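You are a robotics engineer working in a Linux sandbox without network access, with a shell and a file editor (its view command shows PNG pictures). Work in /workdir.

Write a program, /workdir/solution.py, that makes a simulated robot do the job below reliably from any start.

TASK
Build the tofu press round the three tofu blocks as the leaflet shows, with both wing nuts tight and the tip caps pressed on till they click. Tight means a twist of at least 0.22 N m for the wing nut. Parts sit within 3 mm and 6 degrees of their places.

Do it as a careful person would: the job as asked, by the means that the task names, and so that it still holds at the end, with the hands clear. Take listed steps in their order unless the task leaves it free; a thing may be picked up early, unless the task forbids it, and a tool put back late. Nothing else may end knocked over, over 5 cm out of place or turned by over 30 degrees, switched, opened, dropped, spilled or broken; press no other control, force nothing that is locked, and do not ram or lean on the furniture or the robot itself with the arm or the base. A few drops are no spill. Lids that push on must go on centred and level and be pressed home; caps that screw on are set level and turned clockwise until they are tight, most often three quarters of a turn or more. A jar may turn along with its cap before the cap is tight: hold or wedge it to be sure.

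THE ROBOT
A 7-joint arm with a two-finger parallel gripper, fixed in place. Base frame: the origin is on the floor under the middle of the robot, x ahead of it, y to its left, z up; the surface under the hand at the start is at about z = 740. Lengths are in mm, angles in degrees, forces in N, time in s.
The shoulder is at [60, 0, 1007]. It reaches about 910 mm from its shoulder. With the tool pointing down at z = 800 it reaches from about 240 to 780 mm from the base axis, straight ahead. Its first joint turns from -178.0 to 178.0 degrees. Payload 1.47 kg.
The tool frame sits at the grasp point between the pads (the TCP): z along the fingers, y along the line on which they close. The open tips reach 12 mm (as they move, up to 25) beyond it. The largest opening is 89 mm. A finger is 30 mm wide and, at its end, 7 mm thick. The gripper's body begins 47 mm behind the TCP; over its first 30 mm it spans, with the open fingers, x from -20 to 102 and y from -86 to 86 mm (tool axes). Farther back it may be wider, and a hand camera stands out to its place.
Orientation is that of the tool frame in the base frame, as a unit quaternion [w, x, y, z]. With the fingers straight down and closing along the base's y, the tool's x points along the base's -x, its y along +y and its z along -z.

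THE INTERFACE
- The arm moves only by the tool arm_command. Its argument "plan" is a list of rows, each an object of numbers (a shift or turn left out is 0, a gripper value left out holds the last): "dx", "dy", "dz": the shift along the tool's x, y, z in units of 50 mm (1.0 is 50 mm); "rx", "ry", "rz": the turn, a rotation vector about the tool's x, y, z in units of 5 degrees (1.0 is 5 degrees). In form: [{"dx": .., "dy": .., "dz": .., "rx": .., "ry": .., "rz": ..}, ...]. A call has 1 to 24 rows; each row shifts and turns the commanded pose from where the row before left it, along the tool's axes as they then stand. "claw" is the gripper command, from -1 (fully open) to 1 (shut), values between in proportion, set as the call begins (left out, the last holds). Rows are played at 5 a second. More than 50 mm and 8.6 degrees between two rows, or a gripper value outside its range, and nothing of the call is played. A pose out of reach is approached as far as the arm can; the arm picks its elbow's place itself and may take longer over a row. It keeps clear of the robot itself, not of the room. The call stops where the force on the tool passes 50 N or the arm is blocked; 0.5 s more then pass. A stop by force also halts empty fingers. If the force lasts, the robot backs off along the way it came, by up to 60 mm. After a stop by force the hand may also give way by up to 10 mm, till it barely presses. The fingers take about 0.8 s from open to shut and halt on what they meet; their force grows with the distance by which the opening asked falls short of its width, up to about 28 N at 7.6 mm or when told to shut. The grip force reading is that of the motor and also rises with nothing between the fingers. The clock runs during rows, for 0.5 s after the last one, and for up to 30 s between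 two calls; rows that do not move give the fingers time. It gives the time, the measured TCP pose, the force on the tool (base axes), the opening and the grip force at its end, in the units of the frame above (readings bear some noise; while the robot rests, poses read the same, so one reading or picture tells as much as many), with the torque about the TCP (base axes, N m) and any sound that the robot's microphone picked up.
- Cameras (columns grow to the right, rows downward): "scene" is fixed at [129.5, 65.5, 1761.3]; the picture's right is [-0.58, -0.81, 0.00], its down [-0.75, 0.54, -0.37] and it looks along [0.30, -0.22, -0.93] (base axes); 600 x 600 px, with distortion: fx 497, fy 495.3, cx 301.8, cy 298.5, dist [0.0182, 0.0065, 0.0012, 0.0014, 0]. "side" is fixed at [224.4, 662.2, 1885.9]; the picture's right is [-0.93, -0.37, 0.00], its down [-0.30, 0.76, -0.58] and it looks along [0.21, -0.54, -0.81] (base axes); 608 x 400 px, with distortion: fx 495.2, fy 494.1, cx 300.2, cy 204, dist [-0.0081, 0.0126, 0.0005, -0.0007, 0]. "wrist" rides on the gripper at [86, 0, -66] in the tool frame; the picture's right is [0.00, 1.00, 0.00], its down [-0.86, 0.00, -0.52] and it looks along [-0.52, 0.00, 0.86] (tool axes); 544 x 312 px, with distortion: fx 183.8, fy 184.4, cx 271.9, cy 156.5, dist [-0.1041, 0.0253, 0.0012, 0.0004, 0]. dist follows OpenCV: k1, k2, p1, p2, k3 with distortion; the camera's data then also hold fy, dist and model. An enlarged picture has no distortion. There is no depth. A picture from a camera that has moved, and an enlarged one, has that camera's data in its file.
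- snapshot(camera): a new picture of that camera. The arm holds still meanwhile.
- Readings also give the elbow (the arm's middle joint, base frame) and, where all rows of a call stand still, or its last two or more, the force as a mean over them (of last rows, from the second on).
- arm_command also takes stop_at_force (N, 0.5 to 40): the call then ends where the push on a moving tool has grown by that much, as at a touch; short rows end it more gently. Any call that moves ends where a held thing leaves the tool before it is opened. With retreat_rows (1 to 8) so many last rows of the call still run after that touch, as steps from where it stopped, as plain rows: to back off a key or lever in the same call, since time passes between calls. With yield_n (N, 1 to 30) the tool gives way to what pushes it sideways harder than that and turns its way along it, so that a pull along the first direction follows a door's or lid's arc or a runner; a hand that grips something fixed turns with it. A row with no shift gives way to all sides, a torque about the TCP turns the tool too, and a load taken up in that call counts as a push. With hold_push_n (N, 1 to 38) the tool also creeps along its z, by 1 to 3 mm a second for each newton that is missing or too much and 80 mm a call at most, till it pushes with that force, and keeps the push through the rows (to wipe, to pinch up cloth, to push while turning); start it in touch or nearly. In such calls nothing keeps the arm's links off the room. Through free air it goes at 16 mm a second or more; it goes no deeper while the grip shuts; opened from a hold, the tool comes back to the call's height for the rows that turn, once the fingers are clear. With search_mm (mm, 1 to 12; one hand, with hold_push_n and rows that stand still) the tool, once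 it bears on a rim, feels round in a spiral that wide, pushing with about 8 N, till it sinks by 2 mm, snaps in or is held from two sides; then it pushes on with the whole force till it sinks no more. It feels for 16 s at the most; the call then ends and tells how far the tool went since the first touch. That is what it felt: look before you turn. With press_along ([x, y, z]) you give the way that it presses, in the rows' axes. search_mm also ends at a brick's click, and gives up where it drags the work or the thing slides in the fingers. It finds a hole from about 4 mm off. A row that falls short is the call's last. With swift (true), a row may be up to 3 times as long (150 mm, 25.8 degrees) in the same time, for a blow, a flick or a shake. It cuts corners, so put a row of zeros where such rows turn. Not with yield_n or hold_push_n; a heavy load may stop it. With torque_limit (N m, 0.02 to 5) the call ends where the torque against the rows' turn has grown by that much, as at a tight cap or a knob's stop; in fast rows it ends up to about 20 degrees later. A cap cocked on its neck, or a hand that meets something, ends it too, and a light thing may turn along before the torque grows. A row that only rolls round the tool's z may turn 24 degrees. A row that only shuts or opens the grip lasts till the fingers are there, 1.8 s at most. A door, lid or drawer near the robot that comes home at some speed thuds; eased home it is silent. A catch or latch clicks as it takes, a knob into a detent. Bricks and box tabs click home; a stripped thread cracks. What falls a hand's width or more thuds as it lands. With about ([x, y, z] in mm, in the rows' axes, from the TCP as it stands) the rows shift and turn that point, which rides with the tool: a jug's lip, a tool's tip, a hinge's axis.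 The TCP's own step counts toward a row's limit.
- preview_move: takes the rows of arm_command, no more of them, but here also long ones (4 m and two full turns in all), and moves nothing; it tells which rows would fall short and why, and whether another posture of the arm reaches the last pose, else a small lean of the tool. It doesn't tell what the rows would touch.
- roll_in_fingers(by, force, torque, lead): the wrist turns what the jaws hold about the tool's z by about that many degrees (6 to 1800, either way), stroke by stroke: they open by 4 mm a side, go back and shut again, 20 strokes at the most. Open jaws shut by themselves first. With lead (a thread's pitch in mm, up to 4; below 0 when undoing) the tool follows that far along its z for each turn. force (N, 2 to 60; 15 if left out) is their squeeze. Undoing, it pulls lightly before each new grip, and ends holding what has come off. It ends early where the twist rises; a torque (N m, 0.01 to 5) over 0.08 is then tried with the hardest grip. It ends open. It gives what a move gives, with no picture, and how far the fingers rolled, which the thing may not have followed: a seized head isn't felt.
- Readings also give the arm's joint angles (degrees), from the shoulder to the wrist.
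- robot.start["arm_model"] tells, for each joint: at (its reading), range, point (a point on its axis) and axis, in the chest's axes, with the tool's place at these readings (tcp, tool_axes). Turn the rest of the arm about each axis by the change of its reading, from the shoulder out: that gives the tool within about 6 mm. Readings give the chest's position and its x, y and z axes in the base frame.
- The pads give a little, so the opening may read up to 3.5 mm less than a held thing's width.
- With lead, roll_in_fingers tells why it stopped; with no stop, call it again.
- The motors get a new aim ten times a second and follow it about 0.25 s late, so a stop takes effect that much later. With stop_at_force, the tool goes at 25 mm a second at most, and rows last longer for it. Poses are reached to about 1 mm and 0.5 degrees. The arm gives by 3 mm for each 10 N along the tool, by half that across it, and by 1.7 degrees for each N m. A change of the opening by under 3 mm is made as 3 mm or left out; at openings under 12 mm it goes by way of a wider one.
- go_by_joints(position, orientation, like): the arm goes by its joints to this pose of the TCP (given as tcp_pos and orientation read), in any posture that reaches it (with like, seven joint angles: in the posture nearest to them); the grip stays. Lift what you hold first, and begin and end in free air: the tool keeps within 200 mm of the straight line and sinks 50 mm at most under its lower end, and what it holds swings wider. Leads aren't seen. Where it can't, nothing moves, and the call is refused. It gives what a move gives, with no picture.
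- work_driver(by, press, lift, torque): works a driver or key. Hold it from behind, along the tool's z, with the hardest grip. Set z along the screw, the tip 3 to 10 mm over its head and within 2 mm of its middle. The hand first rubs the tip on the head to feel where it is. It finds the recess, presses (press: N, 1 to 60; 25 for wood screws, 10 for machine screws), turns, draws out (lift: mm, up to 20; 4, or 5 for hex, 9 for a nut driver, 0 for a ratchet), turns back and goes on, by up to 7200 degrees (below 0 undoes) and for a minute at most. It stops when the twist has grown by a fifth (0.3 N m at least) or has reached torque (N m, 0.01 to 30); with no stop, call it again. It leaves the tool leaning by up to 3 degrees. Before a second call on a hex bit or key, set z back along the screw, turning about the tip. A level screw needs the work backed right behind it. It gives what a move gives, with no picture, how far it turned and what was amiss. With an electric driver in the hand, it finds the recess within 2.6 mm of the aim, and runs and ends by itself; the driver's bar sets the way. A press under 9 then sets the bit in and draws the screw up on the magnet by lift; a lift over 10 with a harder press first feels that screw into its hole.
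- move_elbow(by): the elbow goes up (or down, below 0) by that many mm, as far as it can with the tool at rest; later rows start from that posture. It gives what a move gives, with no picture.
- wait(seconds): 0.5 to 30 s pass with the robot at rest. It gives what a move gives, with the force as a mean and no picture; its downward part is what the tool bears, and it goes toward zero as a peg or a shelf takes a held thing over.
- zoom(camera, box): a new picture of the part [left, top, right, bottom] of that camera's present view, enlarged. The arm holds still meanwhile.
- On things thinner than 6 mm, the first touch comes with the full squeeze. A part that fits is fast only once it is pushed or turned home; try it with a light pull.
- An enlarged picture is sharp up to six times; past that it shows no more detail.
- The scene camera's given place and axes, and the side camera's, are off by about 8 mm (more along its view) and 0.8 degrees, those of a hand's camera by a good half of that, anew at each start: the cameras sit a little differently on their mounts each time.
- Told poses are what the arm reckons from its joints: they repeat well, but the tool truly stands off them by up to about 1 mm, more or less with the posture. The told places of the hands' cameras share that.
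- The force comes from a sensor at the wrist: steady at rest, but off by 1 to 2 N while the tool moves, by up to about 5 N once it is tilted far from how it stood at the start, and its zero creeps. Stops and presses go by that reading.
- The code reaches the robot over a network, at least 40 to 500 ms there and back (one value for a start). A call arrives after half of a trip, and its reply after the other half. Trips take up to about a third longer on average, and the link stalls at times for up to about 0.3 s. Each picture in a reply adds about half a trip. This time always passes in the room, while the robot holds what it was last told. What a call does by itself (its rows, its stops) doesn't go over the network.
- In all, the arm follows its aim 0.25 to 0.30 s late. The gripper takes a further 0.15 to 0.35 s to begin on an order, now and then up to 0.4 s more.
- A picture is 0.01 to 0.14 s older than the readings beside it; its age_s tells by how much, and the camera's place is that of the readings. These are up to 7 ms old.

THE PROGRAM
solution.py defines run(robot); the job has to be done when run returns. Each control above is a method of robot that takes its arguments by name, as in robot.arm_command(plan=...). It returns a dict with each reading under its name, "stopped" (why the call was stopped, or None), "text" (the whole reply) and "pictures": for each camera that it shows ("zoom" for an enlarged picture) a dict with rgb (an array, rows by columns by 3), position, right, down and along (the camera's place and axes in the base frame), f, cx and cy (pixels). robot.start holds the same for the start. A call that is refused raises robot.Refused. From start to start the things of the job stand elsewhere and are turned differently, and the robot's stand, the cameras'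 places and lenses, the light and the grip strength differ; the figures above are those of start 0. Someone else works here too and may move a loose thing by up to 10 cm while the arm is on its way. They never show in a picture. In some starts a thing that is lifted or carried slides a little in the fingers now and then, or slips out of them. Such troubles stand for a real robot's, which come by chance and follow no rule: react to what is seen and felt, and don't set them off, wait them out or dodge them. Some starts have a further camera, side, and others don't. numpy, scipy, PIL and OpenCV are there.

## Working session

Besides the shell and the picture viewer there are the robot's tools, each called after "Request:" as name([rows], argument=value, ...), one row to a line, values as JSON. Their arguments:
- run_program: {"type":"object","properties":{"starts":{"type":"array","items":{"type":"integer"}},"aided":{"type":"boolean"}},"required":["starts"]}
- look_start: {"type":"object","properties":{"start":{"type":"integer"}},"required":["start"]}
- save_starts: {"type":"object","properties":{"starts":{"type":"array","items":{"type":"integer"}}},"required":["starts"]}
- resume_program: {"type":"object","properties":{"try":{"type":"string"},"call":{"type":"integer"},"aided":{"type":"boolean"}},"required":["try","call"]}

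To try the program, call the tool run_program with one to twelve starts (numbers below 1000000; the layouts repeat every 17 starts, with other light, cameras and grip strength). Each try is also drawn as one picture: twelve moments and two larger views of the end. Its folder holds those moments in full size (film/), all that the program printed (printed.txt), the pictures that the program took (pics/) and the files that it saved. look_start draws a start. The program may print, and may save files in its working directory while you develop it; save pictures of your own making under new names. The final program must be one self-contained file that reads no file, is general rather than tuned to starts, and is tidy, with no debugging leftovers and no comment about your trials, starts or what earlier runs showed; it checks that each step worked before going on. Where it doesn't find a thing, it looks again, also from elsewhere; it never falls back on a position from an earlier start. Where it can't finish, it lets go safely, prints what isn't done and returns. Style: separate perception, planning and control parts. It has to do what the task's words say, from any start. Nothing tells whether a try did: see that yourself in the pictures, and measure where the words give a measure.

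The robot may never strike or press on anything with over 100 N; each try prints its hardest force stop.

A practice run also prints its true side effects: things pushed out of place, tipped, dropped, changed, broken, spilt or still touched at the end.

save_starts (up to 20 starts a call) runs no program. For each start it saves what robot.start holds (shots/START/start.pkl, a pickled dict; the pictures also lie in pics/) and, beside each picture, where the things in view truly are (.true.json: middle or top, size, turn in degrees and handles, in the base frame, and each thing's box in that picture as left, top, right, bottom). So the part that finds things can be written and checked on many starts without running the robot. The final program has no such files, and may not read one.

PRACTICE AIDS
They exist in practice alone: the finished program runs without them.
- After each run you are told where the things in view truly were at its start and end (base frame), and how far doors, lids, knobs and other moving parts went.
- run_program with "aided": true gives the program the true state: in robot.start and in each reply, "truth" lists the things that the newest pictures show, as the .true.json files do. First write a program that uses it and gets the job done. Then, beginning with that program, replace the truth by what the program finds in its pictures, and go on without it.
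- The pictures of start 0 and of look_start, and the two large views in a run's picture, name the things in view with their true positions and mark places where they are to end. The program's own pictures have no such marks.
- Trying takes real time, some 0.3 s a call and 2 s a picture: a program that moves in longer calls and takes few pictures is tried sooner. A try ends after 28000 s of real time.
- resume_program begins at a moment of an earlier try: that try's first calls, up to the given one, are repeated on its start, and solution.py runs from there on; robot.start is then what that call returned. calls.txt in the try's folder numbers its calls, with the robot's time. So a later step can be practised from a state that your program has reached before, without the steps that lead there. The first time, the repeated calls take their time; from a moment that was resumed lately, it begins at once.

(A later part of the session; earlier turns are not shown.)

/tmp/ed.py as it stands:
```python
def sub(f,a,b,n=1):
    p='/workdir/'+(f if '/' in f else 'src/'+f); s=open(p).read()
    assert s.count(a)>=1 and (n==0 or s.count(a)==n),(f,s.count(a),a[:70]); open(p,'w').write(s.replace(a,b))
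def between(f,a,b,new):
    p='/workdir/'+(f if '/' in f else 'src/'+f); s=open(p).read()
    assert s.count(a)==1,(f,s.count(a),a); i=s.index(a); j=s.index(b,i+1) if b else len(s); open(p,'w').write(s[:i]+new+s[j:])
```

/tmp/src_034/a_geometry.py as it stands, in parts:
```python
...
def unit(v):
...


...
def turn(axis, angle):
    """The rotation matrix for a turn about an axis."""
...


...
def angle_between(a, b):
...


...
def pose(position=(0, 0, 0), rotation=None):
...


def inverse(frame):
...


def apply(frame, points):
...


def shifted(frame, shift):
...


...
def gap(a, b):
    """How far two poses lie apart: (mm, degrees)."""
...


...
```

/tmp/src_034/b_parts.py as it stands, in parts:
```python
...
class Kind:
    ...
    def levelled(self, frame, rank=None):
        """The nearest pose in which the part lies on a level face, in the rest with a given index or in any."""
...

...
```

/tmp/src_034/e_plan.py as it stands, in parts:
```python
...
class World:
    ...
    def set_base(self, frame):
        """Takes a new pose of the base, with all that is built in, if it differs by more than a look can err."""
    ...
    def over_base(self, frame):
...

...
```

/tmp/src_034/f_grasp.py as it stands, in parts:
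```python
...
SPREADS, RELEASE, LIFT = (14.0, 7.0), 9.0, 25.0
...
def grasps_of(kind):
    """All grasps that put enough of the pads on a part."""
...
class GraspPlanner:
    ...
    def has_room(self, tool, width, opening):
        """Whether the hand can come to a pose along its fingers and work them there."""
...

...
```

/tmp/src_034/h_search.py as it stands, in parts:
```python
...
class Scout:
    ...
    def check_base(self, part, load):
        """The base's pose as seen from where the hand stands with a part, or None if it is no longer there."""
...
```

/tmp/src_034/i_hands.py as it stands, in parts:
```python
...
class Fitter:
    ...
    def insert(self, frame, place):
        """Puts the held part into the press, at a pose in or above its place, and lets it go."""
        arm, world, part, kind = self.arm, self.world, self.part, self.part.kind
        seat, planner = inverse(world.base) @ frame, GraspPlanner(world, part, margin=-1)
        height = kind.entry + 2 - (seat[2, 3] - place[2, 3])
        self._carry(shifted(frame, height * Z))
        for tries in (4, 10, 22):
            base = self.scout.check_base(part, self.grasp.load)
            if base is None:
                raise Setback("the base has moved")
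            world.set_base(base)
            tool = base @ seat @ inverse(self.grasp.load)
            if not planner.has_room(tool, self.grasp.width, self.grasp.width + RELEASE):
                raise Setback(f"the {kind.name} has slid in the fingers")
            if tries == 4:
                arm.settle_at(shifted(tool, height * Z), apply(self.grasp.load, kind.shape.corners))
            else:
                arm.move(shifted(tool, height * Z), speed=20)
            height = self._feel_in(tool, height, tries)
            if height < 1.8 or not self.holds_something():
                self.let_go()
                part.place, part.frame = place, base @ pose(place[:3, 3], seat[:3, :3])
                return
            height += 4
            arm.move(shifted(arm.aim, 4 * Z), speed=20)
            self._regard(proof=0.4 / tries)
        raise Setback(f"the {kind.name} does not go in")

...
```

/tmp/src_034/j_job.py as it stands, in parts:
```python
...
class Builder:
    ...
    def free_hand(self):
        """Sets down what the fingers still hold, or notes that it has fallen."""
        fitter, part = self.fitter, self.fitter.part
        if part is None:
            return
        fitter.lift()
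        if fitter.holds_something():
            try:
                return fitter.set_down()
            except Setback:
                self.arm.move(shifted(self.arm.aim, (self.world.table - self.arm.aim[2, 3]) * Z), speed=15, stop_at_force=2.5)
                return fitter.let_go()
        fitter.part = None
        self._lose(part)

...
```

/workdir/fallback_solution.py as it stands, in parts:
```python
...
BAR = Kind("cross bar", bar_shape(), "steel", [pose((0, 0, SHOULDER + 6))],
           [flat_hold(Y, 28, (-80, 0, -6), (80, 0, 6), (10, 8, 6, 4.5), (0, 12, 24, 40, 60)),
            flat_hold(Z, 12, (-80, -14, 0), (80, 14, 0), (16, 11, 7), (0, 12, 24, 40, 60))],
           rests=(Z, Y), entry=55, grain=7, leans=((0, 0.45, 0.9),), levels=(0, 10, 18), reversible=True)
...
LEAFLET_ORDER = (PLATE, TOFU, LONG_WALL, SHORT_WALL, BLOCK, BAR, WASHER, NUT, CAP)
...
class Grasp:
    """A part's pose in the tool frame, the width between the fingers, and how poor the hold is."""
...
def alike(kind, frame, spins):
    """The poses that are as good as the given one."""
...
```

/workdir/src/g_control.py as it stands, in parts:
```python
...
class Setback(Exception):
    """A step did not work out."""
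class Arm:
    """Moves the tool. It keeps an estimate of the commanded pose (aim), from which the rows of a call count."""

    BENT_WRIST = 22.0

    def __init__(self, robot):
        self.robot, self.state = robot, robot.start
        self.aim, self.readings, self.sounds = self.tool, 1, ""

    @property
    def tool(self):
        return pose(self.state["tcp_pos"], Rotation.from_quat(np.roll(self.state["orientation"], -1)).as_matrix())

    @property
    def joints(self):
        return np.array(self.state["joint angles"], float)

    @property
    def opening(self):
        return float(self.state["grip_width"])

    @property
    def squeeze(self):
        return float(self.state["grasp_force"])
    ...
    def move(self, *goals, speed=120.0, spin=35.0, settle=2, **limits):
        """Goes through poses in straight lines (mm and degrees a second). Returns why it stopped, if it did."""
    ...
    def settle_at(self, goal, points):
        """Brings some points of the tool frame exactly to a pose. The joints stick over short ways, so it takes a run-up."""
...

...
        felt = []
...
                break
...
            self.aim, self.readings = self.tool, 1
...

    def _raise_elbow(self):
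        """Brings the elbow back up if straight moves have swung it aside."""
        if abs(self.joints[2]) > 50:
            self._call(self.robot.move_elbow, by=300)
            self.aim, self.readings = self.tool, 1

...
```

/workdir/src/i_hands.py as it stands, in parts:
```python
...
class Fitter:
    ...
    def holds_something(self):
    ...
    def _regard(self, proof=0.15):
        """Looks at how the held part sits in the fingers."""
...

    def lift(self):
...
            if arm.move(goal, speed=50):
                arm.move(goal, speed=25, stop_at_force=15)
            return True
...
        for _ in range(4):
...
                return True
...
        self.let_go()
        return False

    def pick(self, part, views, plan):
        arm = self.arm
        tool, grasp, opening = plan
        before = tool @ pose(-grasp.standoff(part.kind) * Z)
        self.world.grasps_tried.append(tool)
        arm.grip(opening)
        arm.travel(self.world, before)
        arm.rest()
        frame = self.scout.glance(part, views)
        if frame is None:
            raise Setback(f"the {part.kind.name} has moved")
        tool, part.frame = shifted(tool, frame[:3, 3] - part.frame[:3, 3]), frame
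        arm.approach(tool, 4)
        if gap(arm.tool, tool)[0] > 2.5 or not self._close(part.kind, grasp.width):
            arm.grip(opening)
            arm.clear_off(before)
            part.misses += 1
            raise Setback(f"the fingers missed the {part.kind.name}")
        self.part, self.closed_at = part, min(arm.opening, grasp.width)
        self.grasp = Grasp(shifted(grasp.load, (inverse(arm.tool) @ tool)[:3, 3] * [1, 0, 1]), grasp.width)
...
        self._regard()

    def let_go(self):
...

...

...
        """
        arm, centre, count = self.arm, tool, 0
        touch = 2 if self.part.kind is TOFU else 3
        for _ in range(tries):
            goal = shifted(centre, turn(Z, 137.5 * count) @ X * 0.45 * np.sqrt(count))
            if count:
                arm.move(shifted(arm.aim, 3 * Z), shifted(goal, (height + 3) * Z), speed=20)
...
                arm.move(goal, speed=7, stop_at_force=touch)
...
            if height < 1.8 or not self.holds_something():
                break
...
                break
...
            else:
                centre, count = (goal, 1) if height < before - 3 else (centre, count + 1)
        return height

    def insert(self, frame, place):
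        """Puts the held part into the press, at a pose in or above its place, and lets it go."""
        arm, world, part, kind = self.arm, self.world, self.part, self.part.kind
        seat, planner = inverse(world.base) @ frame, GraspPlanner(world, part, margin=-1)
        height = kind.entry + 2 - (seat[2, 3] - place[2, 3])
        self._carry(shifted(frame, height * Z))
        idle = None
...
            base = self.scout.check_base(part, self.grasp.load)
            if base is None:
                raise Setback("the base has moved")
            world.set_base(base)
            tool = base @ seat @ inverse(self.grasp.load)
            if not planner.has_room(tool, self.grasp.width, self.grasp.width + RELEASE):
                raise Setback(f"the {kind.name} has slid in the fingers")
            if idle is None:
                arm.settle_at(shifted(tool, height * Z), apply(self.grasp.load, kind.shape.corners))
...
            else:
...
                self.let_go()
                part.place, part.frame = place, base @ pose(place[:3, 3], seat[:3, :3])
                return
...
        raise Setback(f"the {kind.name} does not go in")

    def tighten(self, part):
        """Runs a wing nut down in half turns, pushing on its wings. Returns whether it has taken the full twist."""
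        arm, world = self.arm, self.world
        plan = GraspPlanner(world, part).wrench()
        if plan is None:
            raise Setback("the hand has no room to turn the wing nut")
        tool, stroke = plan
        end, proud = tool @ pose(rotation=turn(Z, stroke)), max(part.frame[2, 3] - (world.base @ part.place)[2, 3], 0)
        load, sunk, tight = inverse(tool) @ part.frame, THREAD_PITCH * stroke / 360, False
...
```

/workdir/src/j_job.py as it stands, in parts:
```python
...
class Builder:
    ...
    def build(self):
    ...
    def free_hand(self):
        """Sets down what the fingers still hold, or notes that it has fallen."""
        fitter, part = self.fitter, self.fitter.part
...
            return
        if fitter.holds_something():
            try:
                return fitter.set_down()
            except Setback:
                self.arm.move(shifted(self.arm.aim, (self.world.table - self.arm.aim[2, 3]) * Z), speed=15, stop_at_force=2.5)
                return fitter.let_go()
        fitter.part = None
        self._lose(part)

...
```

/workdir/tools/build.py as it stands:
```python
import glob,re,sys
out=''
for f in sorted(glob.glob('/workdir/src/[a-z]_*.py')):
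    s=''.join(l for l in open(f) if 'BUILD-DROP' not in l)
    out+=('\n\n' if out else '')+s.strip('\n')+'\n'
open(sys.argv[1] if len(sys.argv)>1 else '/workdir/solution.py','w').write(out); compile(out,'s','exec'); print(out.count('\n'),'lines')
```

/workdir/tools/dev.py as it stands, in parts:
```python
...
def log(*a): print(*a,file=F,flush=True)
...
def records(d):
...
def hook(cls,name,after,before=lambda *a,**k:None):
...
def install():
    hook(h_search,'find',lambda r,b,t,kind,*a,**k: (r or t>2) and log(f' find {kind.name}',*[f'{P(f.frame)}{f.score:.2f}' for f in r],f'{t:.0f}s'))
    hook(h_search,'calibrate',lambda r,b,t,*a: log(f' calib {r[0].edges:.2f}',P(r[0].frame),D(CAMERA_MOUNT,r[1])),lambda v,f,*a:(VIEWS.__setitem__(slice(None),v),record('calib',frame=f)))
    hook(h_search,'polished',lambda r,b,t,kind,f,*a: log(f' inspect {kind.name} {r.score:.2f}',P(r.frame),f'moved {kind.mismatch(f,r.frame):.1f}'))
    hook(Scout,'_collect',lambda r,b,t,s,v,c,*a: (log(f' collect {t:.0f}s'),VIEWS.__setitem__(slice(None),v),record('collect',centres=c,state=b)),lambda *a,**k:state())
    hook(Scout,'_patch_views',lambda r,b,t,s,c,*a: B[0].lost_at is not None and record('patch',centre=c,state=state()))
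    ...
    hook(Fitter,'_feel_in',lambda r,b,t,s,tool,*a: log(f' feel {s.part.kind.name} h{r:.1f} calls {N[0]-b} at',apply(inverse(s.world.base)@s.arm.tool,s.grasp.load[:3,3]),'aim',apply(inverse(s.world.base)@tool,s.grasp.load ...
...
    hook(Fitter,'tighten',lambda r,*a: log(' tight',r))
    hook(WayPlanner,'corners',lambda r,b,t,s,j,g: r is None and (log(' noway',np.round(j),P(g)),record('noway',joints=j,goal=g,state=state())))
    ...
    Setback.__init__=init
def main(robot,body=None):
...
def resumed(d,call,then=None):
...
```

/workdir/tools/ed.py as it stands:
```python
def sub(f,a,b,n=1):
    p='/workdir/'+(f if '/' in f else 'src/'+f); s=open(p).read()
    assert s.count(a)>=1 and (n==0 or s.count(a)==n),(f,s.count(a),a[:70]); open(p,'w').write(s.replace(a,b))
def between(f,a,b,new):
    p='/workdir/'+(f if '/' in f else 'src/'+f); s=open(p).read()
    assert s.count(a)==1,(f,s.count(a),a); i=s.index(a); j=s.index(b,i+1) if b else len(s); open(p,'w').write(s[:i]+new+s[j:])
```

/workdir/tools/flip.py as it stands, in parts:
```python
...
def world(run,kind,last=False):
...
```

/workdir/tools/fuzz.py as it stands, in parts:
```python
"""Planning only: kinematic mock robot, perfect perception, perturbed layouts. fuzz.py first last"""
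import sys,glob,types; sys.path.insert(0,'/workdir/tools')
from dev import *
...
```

```bash
cd /workdir && cp -r src /tmp/src_034 && python - <<'E'
import sys; sys.path.insert(0,'tools')
from ed import *
sub('g_control.py','''    @property
    def clicked(self):''','''    @property
    def strain(self):
        """The force, and the twist as a force at 100 mm."""
        return np.append(self.force, 10 * self.twist)

    @property
    def clicked(self):''')
sub('g_control.py','''    def _raise_elbow(self):''','''    def give_way(self, idle):
        """Goes with what pushes the hand aside, holds it down or twists it, beyond an idle strain. Returns that strain."""
        felt = []
        for least in (1.3, 0.7, 0.7, 0.7, 0.7):
            strain = np.clip(self.strain - idle, -6, [6, 6, 0, 6])
            if np.linalg.norm(strain) < least:
                break
            felt.append(strain)
            self.move(shifted(self.aim, 0.35 * strain[:3]) @ pose(rotation=turn(Z, -0.2 * strain[3])), speed=7, spin=10)
            self.aim, self.readings = self.tool, 1
        return felt[0] if felt else np.zeros(4)

    def _raise_elbow(self):''')
between('i_hands.py','    def lift(self):','    def pick(self','''    def lift(self):
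        """Raises the held part straight up. Returns whether it came free; what sticks fast in the press is let go."""
        arm, kind, load = self.arm, self.part.kind, self.grasp.load
        if not self.world.over_base(arm.tool @ load):
            goal = shifted(arm.aim, LIFT * Z)
            if arm.move(goal, speed=50):
                arm.move(goal, speed=25, stop_at_force=15)
            return True
        idle, clear = arm.strain, (self.world.base @ kind.places[0])[2, 3] + kind.entry + 4
        for _ in range(4):
            if not arm.move(shifted(arm.aim, max(10, clear - (arm.tool @ load)[2, 3]) * Z), speed=7, stop_at_force=4):
                return True
            arm.give_way(idle)
            level = kind.levelled(arm.tool @ load) @ inverse(load)
            if gap(level, arm.tool)[1] < 12:
                arm.move(level, speed=7, spin=5, stop_at_force=4)
        self.let_go()
        return False

''')
sub('i_hands.py','''        self.lift()
        self._regard()
''','''        if not self.lift():
            raise Setback(f"the {part.kind.name} sticks fast")
        self._regard()
''')
between('i_hands.py','    def _feel_in(self','    def insert(self','''    def _feel_in(self, tool, height, idle, tries):
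        """Lowers the held part to a tool pose, and returns how far above that it ends.

        Where the part rubs, the hand gives way; where it stands on a rim, it tries again along a spiral;
        where it jams, it stops.
        """
        arm, centre, count = self.arm, tool, 0
        touch = 2 if self.part.kind is TOFU else 3
        for _ in range(tries):
            goal = shifted(centre, turn(Z, 137.5 * count) @ X * 0.45 * np.sqrt(count))
            if count:
                arm.move(shifted(arm.aim, 3 * Z), shifted(goal, (height + 3) * Z), speed=20)
            if np.linalg.norm(arm.strain - idle) < touch or not count:
                arm.move(goal, speed=7, stop_at_force=touch)
            before, height, stopped_at = height, arm.tool[2, 3] - tool[2, 3], arm.tool[:3, 3]
            if height < 1.8 or not self.holds_something():
                break
            strain = arm.give_way(idle)
            if -strain[2] > np.linalg.norm(strain[[0, 1, 3]]):
                break
            if strain.any():
                centre, count = pose(stopped_at + 0.4 * unit(strain)[:3] * [1, 1, 0] - height * Z, tool[:3, :3]), 0
            else:
                centre, count = (goal, 1) if height < before - 3 else (centre, count + 1)
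        return height

''')
between('i_hands.py','        for tries in (4, 10, 22):','    def tighten(self','''        idle = None
        for tries in (5, 8, 12, 22):
            base = self.scout.check_base(part, self.grasp.load)
            if base is None:
                raise Setback("the base has moved")
            world.set_base(base)
            tool = base @ seat @ inverse(self.grasp.load)
            if not planner.has_room(tool, self.grasp.width, self.grasp.width + RELEASE):
                raise Setback(f"the {kind.name} has slid in the fingers")
            if idle is None:
                arm.settle_at(shifted(tool, height * Z), apply(self.grasp.load, kind.shape.corners))
                idle = arm.strain
            else:
                arm.move(shifted(tool, height * Z), speed=20, spin=10)
            if self._feel_in(tool, height, idle, tries) < 1.8 or not self.holds_something():
                self.let_go()
                part.place, part.frame = place, base @ pose(place[:3, 3], seat[:3, :3])
                return
            arm.move(shifted(arm.aim, 4 * Z), speed=4, stop_at_force=4)
            self._regard(proof=0.5 / tries)
            height = part.frame[2, 3] - (base @ seat)[2, 3]
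        arm.give_way(idle)
        raise Setback(f"the {kind.name} does not go in")

''')
sub('j_job.py','''        if part is None:
            return
        fitter.lift()
''','''        if part is None or not fitter.lift():
            return
''')
sub('tools/dev.py',"    hook(Fitter,'tighten'","    hook(Arm,'give_way',lambda r,*a: r.any() and log(' gave',r))\n    hook(Fitter,'tighten'")
E
grep -n "def unit" -A4 src/a_geometry.py
python - <<'E'
import sys; sys.path.insert(0,'/workdir/tools')
from dev import *
for d in '034_start153 034_start154 031_start137 029_start133 032_start145'.split(): print(d,[(r['kind'][:7],r['call']) for r in records('/workdir/runs/'+d) if r['tag']=='step' and r['kind'] in('cross bar','short wall')])
E
cat > tools/mk.sh <<'E'
# mk.sh TRY CALL KIND : resume and build until no place of that kind is open
cat > /workdir/solution.py <<F
import sys; sys.path.insert(0,'/workdir/tools')
import dev
def then(b):
    op=b.open_places; last=dev.LEAFLET_ORDER.index(dev.$3)
    b.open_places=lambda:[s for s in op() if dev.LEAFLET_ORDER.index(s[0])<=last]
    $4
    b.build()
def run(robot): dev.main(robot,dev.resumed('$1',$2,then))
F
E
```

```text
22:def unit(v):
23-    v = np.asarray(v, float)
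24-    return v / np.maximum(np.linalg.norm(v, axis=-1, keepdims=True), 1e-12)
25-
26-
034_start153 [('short w', 376), ('short w', 424), ('short w', 447), ('short w', 472), ('short w', 485), ('short w', 516), ('cross b', 605), ('cross b', 753), ('cross b', 784), ('cross b', 796)]
034_start154 [('short w', 408), ('short w', 450), ('cross b', 535)]
031_start137 [('short w', 432), ('short w', 474), ('cross b', 558)]
029_start133 [('short w', 571), ('short w', 620), ('cross b', 704)]
032_start145 [('short w', 439), ('short w', 496), ('cross b', 626)]
```

```bash
cd /workdir && bash tools/mk.sh 034_start153 605 BAR
```

```text
(no output)
```

Request:
resume_program(try="034_start153", call=605)

```text
start 153: the program ran to its end; ended at 1045 s after 57 calls; force stops 0; side effects: none; picture: runs/036_start153/film.png
truly, at the start (base frame, mm): tofu press base middle [543.0, -77.0, 815.0], turned 3.0 degrees; drain plate middle [488.0, -255.0, 755.0], turned -90.0 degrees; tofu block middle [594.0, -314.0, 771.0], turned 104.0 degrees; tofu block middle [750.0, -271.0, 761.0], turned -149.0 degrees; tofu block middle [604.0, -460.0, 761.0], turned -114.0 degrees; long wall middle [513.0, 210.0, 780.0], turned -88.0 degrees; short wall middle [393.0, 206.0, 780.0], turned -88.0 degrees; long wall middle [573.0, 213.0, 780.0], turned -88.0 degrees; short wall middle [453.0, 208.0, 780.0], turned -88.0 degrees; press block middle [422.0, -466.0, 762.0], turned 142.0 degrees; cross bar middle [300.0, 175.0, 760.0], turned 107.0 degrees; nylon washer middle [445.0, -342.0, 754.0], turned 37.0 degrees; nylon washer middle [299.0, -349.0, 754.0], turned 161.0 degrees; wing nut middle [303.0, -450.0, 752.0], turned 85.0 degrees; tip cap middle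 [326.0, -268.0, 758.0], turned 117.0 degrees; wing nut middle [391.0, -278.0, 760.0], turned 176.0 degrees
truly, at the end (base frame, mm): tofu press base middle [543.0, -77.0, 815.0], turned 3.0 degrees; drain plate middle [543.0, -77.0, 761.0], turned 3.0 degrees; tofu block middle [543.0, -77.0, 787.0], turned -177.0 degrees; tofu block middle [577.0, -76.0, 787.0], turned 3.0 degrees; tofu block middle [510.0, -79.0, 787.0], turned 3.0 degrees; long wall middle [545.0, -111.0, 786.0], turned -177.0 degrees; short wall middle [485.0, -80.0, 786.0], turned 93.0 degrees; long wall middle [541.0, -43.0, 786.0], turned -177.0 degrees; short wall middle [600.0, -74.0, 786.0], turned 93.0 degrees; press block middle [543.0, -77.0, 824.0], turned -177.0 degrees; cross bar middle [543.0, -78.0, 846.0], turned 3.0 degrees; nylon washer middle [445.0, -342.0, 754.0], turned 37.0 degrees; nylon washer middle [299.0, -349.0, 754.0], turned 161.0 degrees; wing nut middle [302.0, -450.0, 752.0], turned 85.0 degrees; tip cap middle [326.0, -268.0, 758.0], turned 117.0 degrees; wing nut middle [391.0, -278.0, 760.0], turned 176.0 degrees
real 100 cpu 8 calls 662 MB 163
```

```bash
cd /workdir && python tools/bar.py 153; grep -E "gave|feel|SETB|examine|follow" $(ls -d runs/*153 | tail -1)/log.txt | cut -c1-110
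```

```text
153  settle d[-0.26 -0.12 -0.27] r[ 0.28 -0.   -0.08]
  v0.0,0.3,-33.5 F0.3,0.0,0.1 | v0.6,-0.2,-56.9 F0.1,0.1,-0.2
 SETBACK the fingers missed the cross bar
 feel cross bar h0.4 calls 2 at [  0.37   0.35 106.41] aim [ -0.01   0.37 106.  ]
 examine cross bar 0.66 d[0.59 0.38 0.28] a0.4
```

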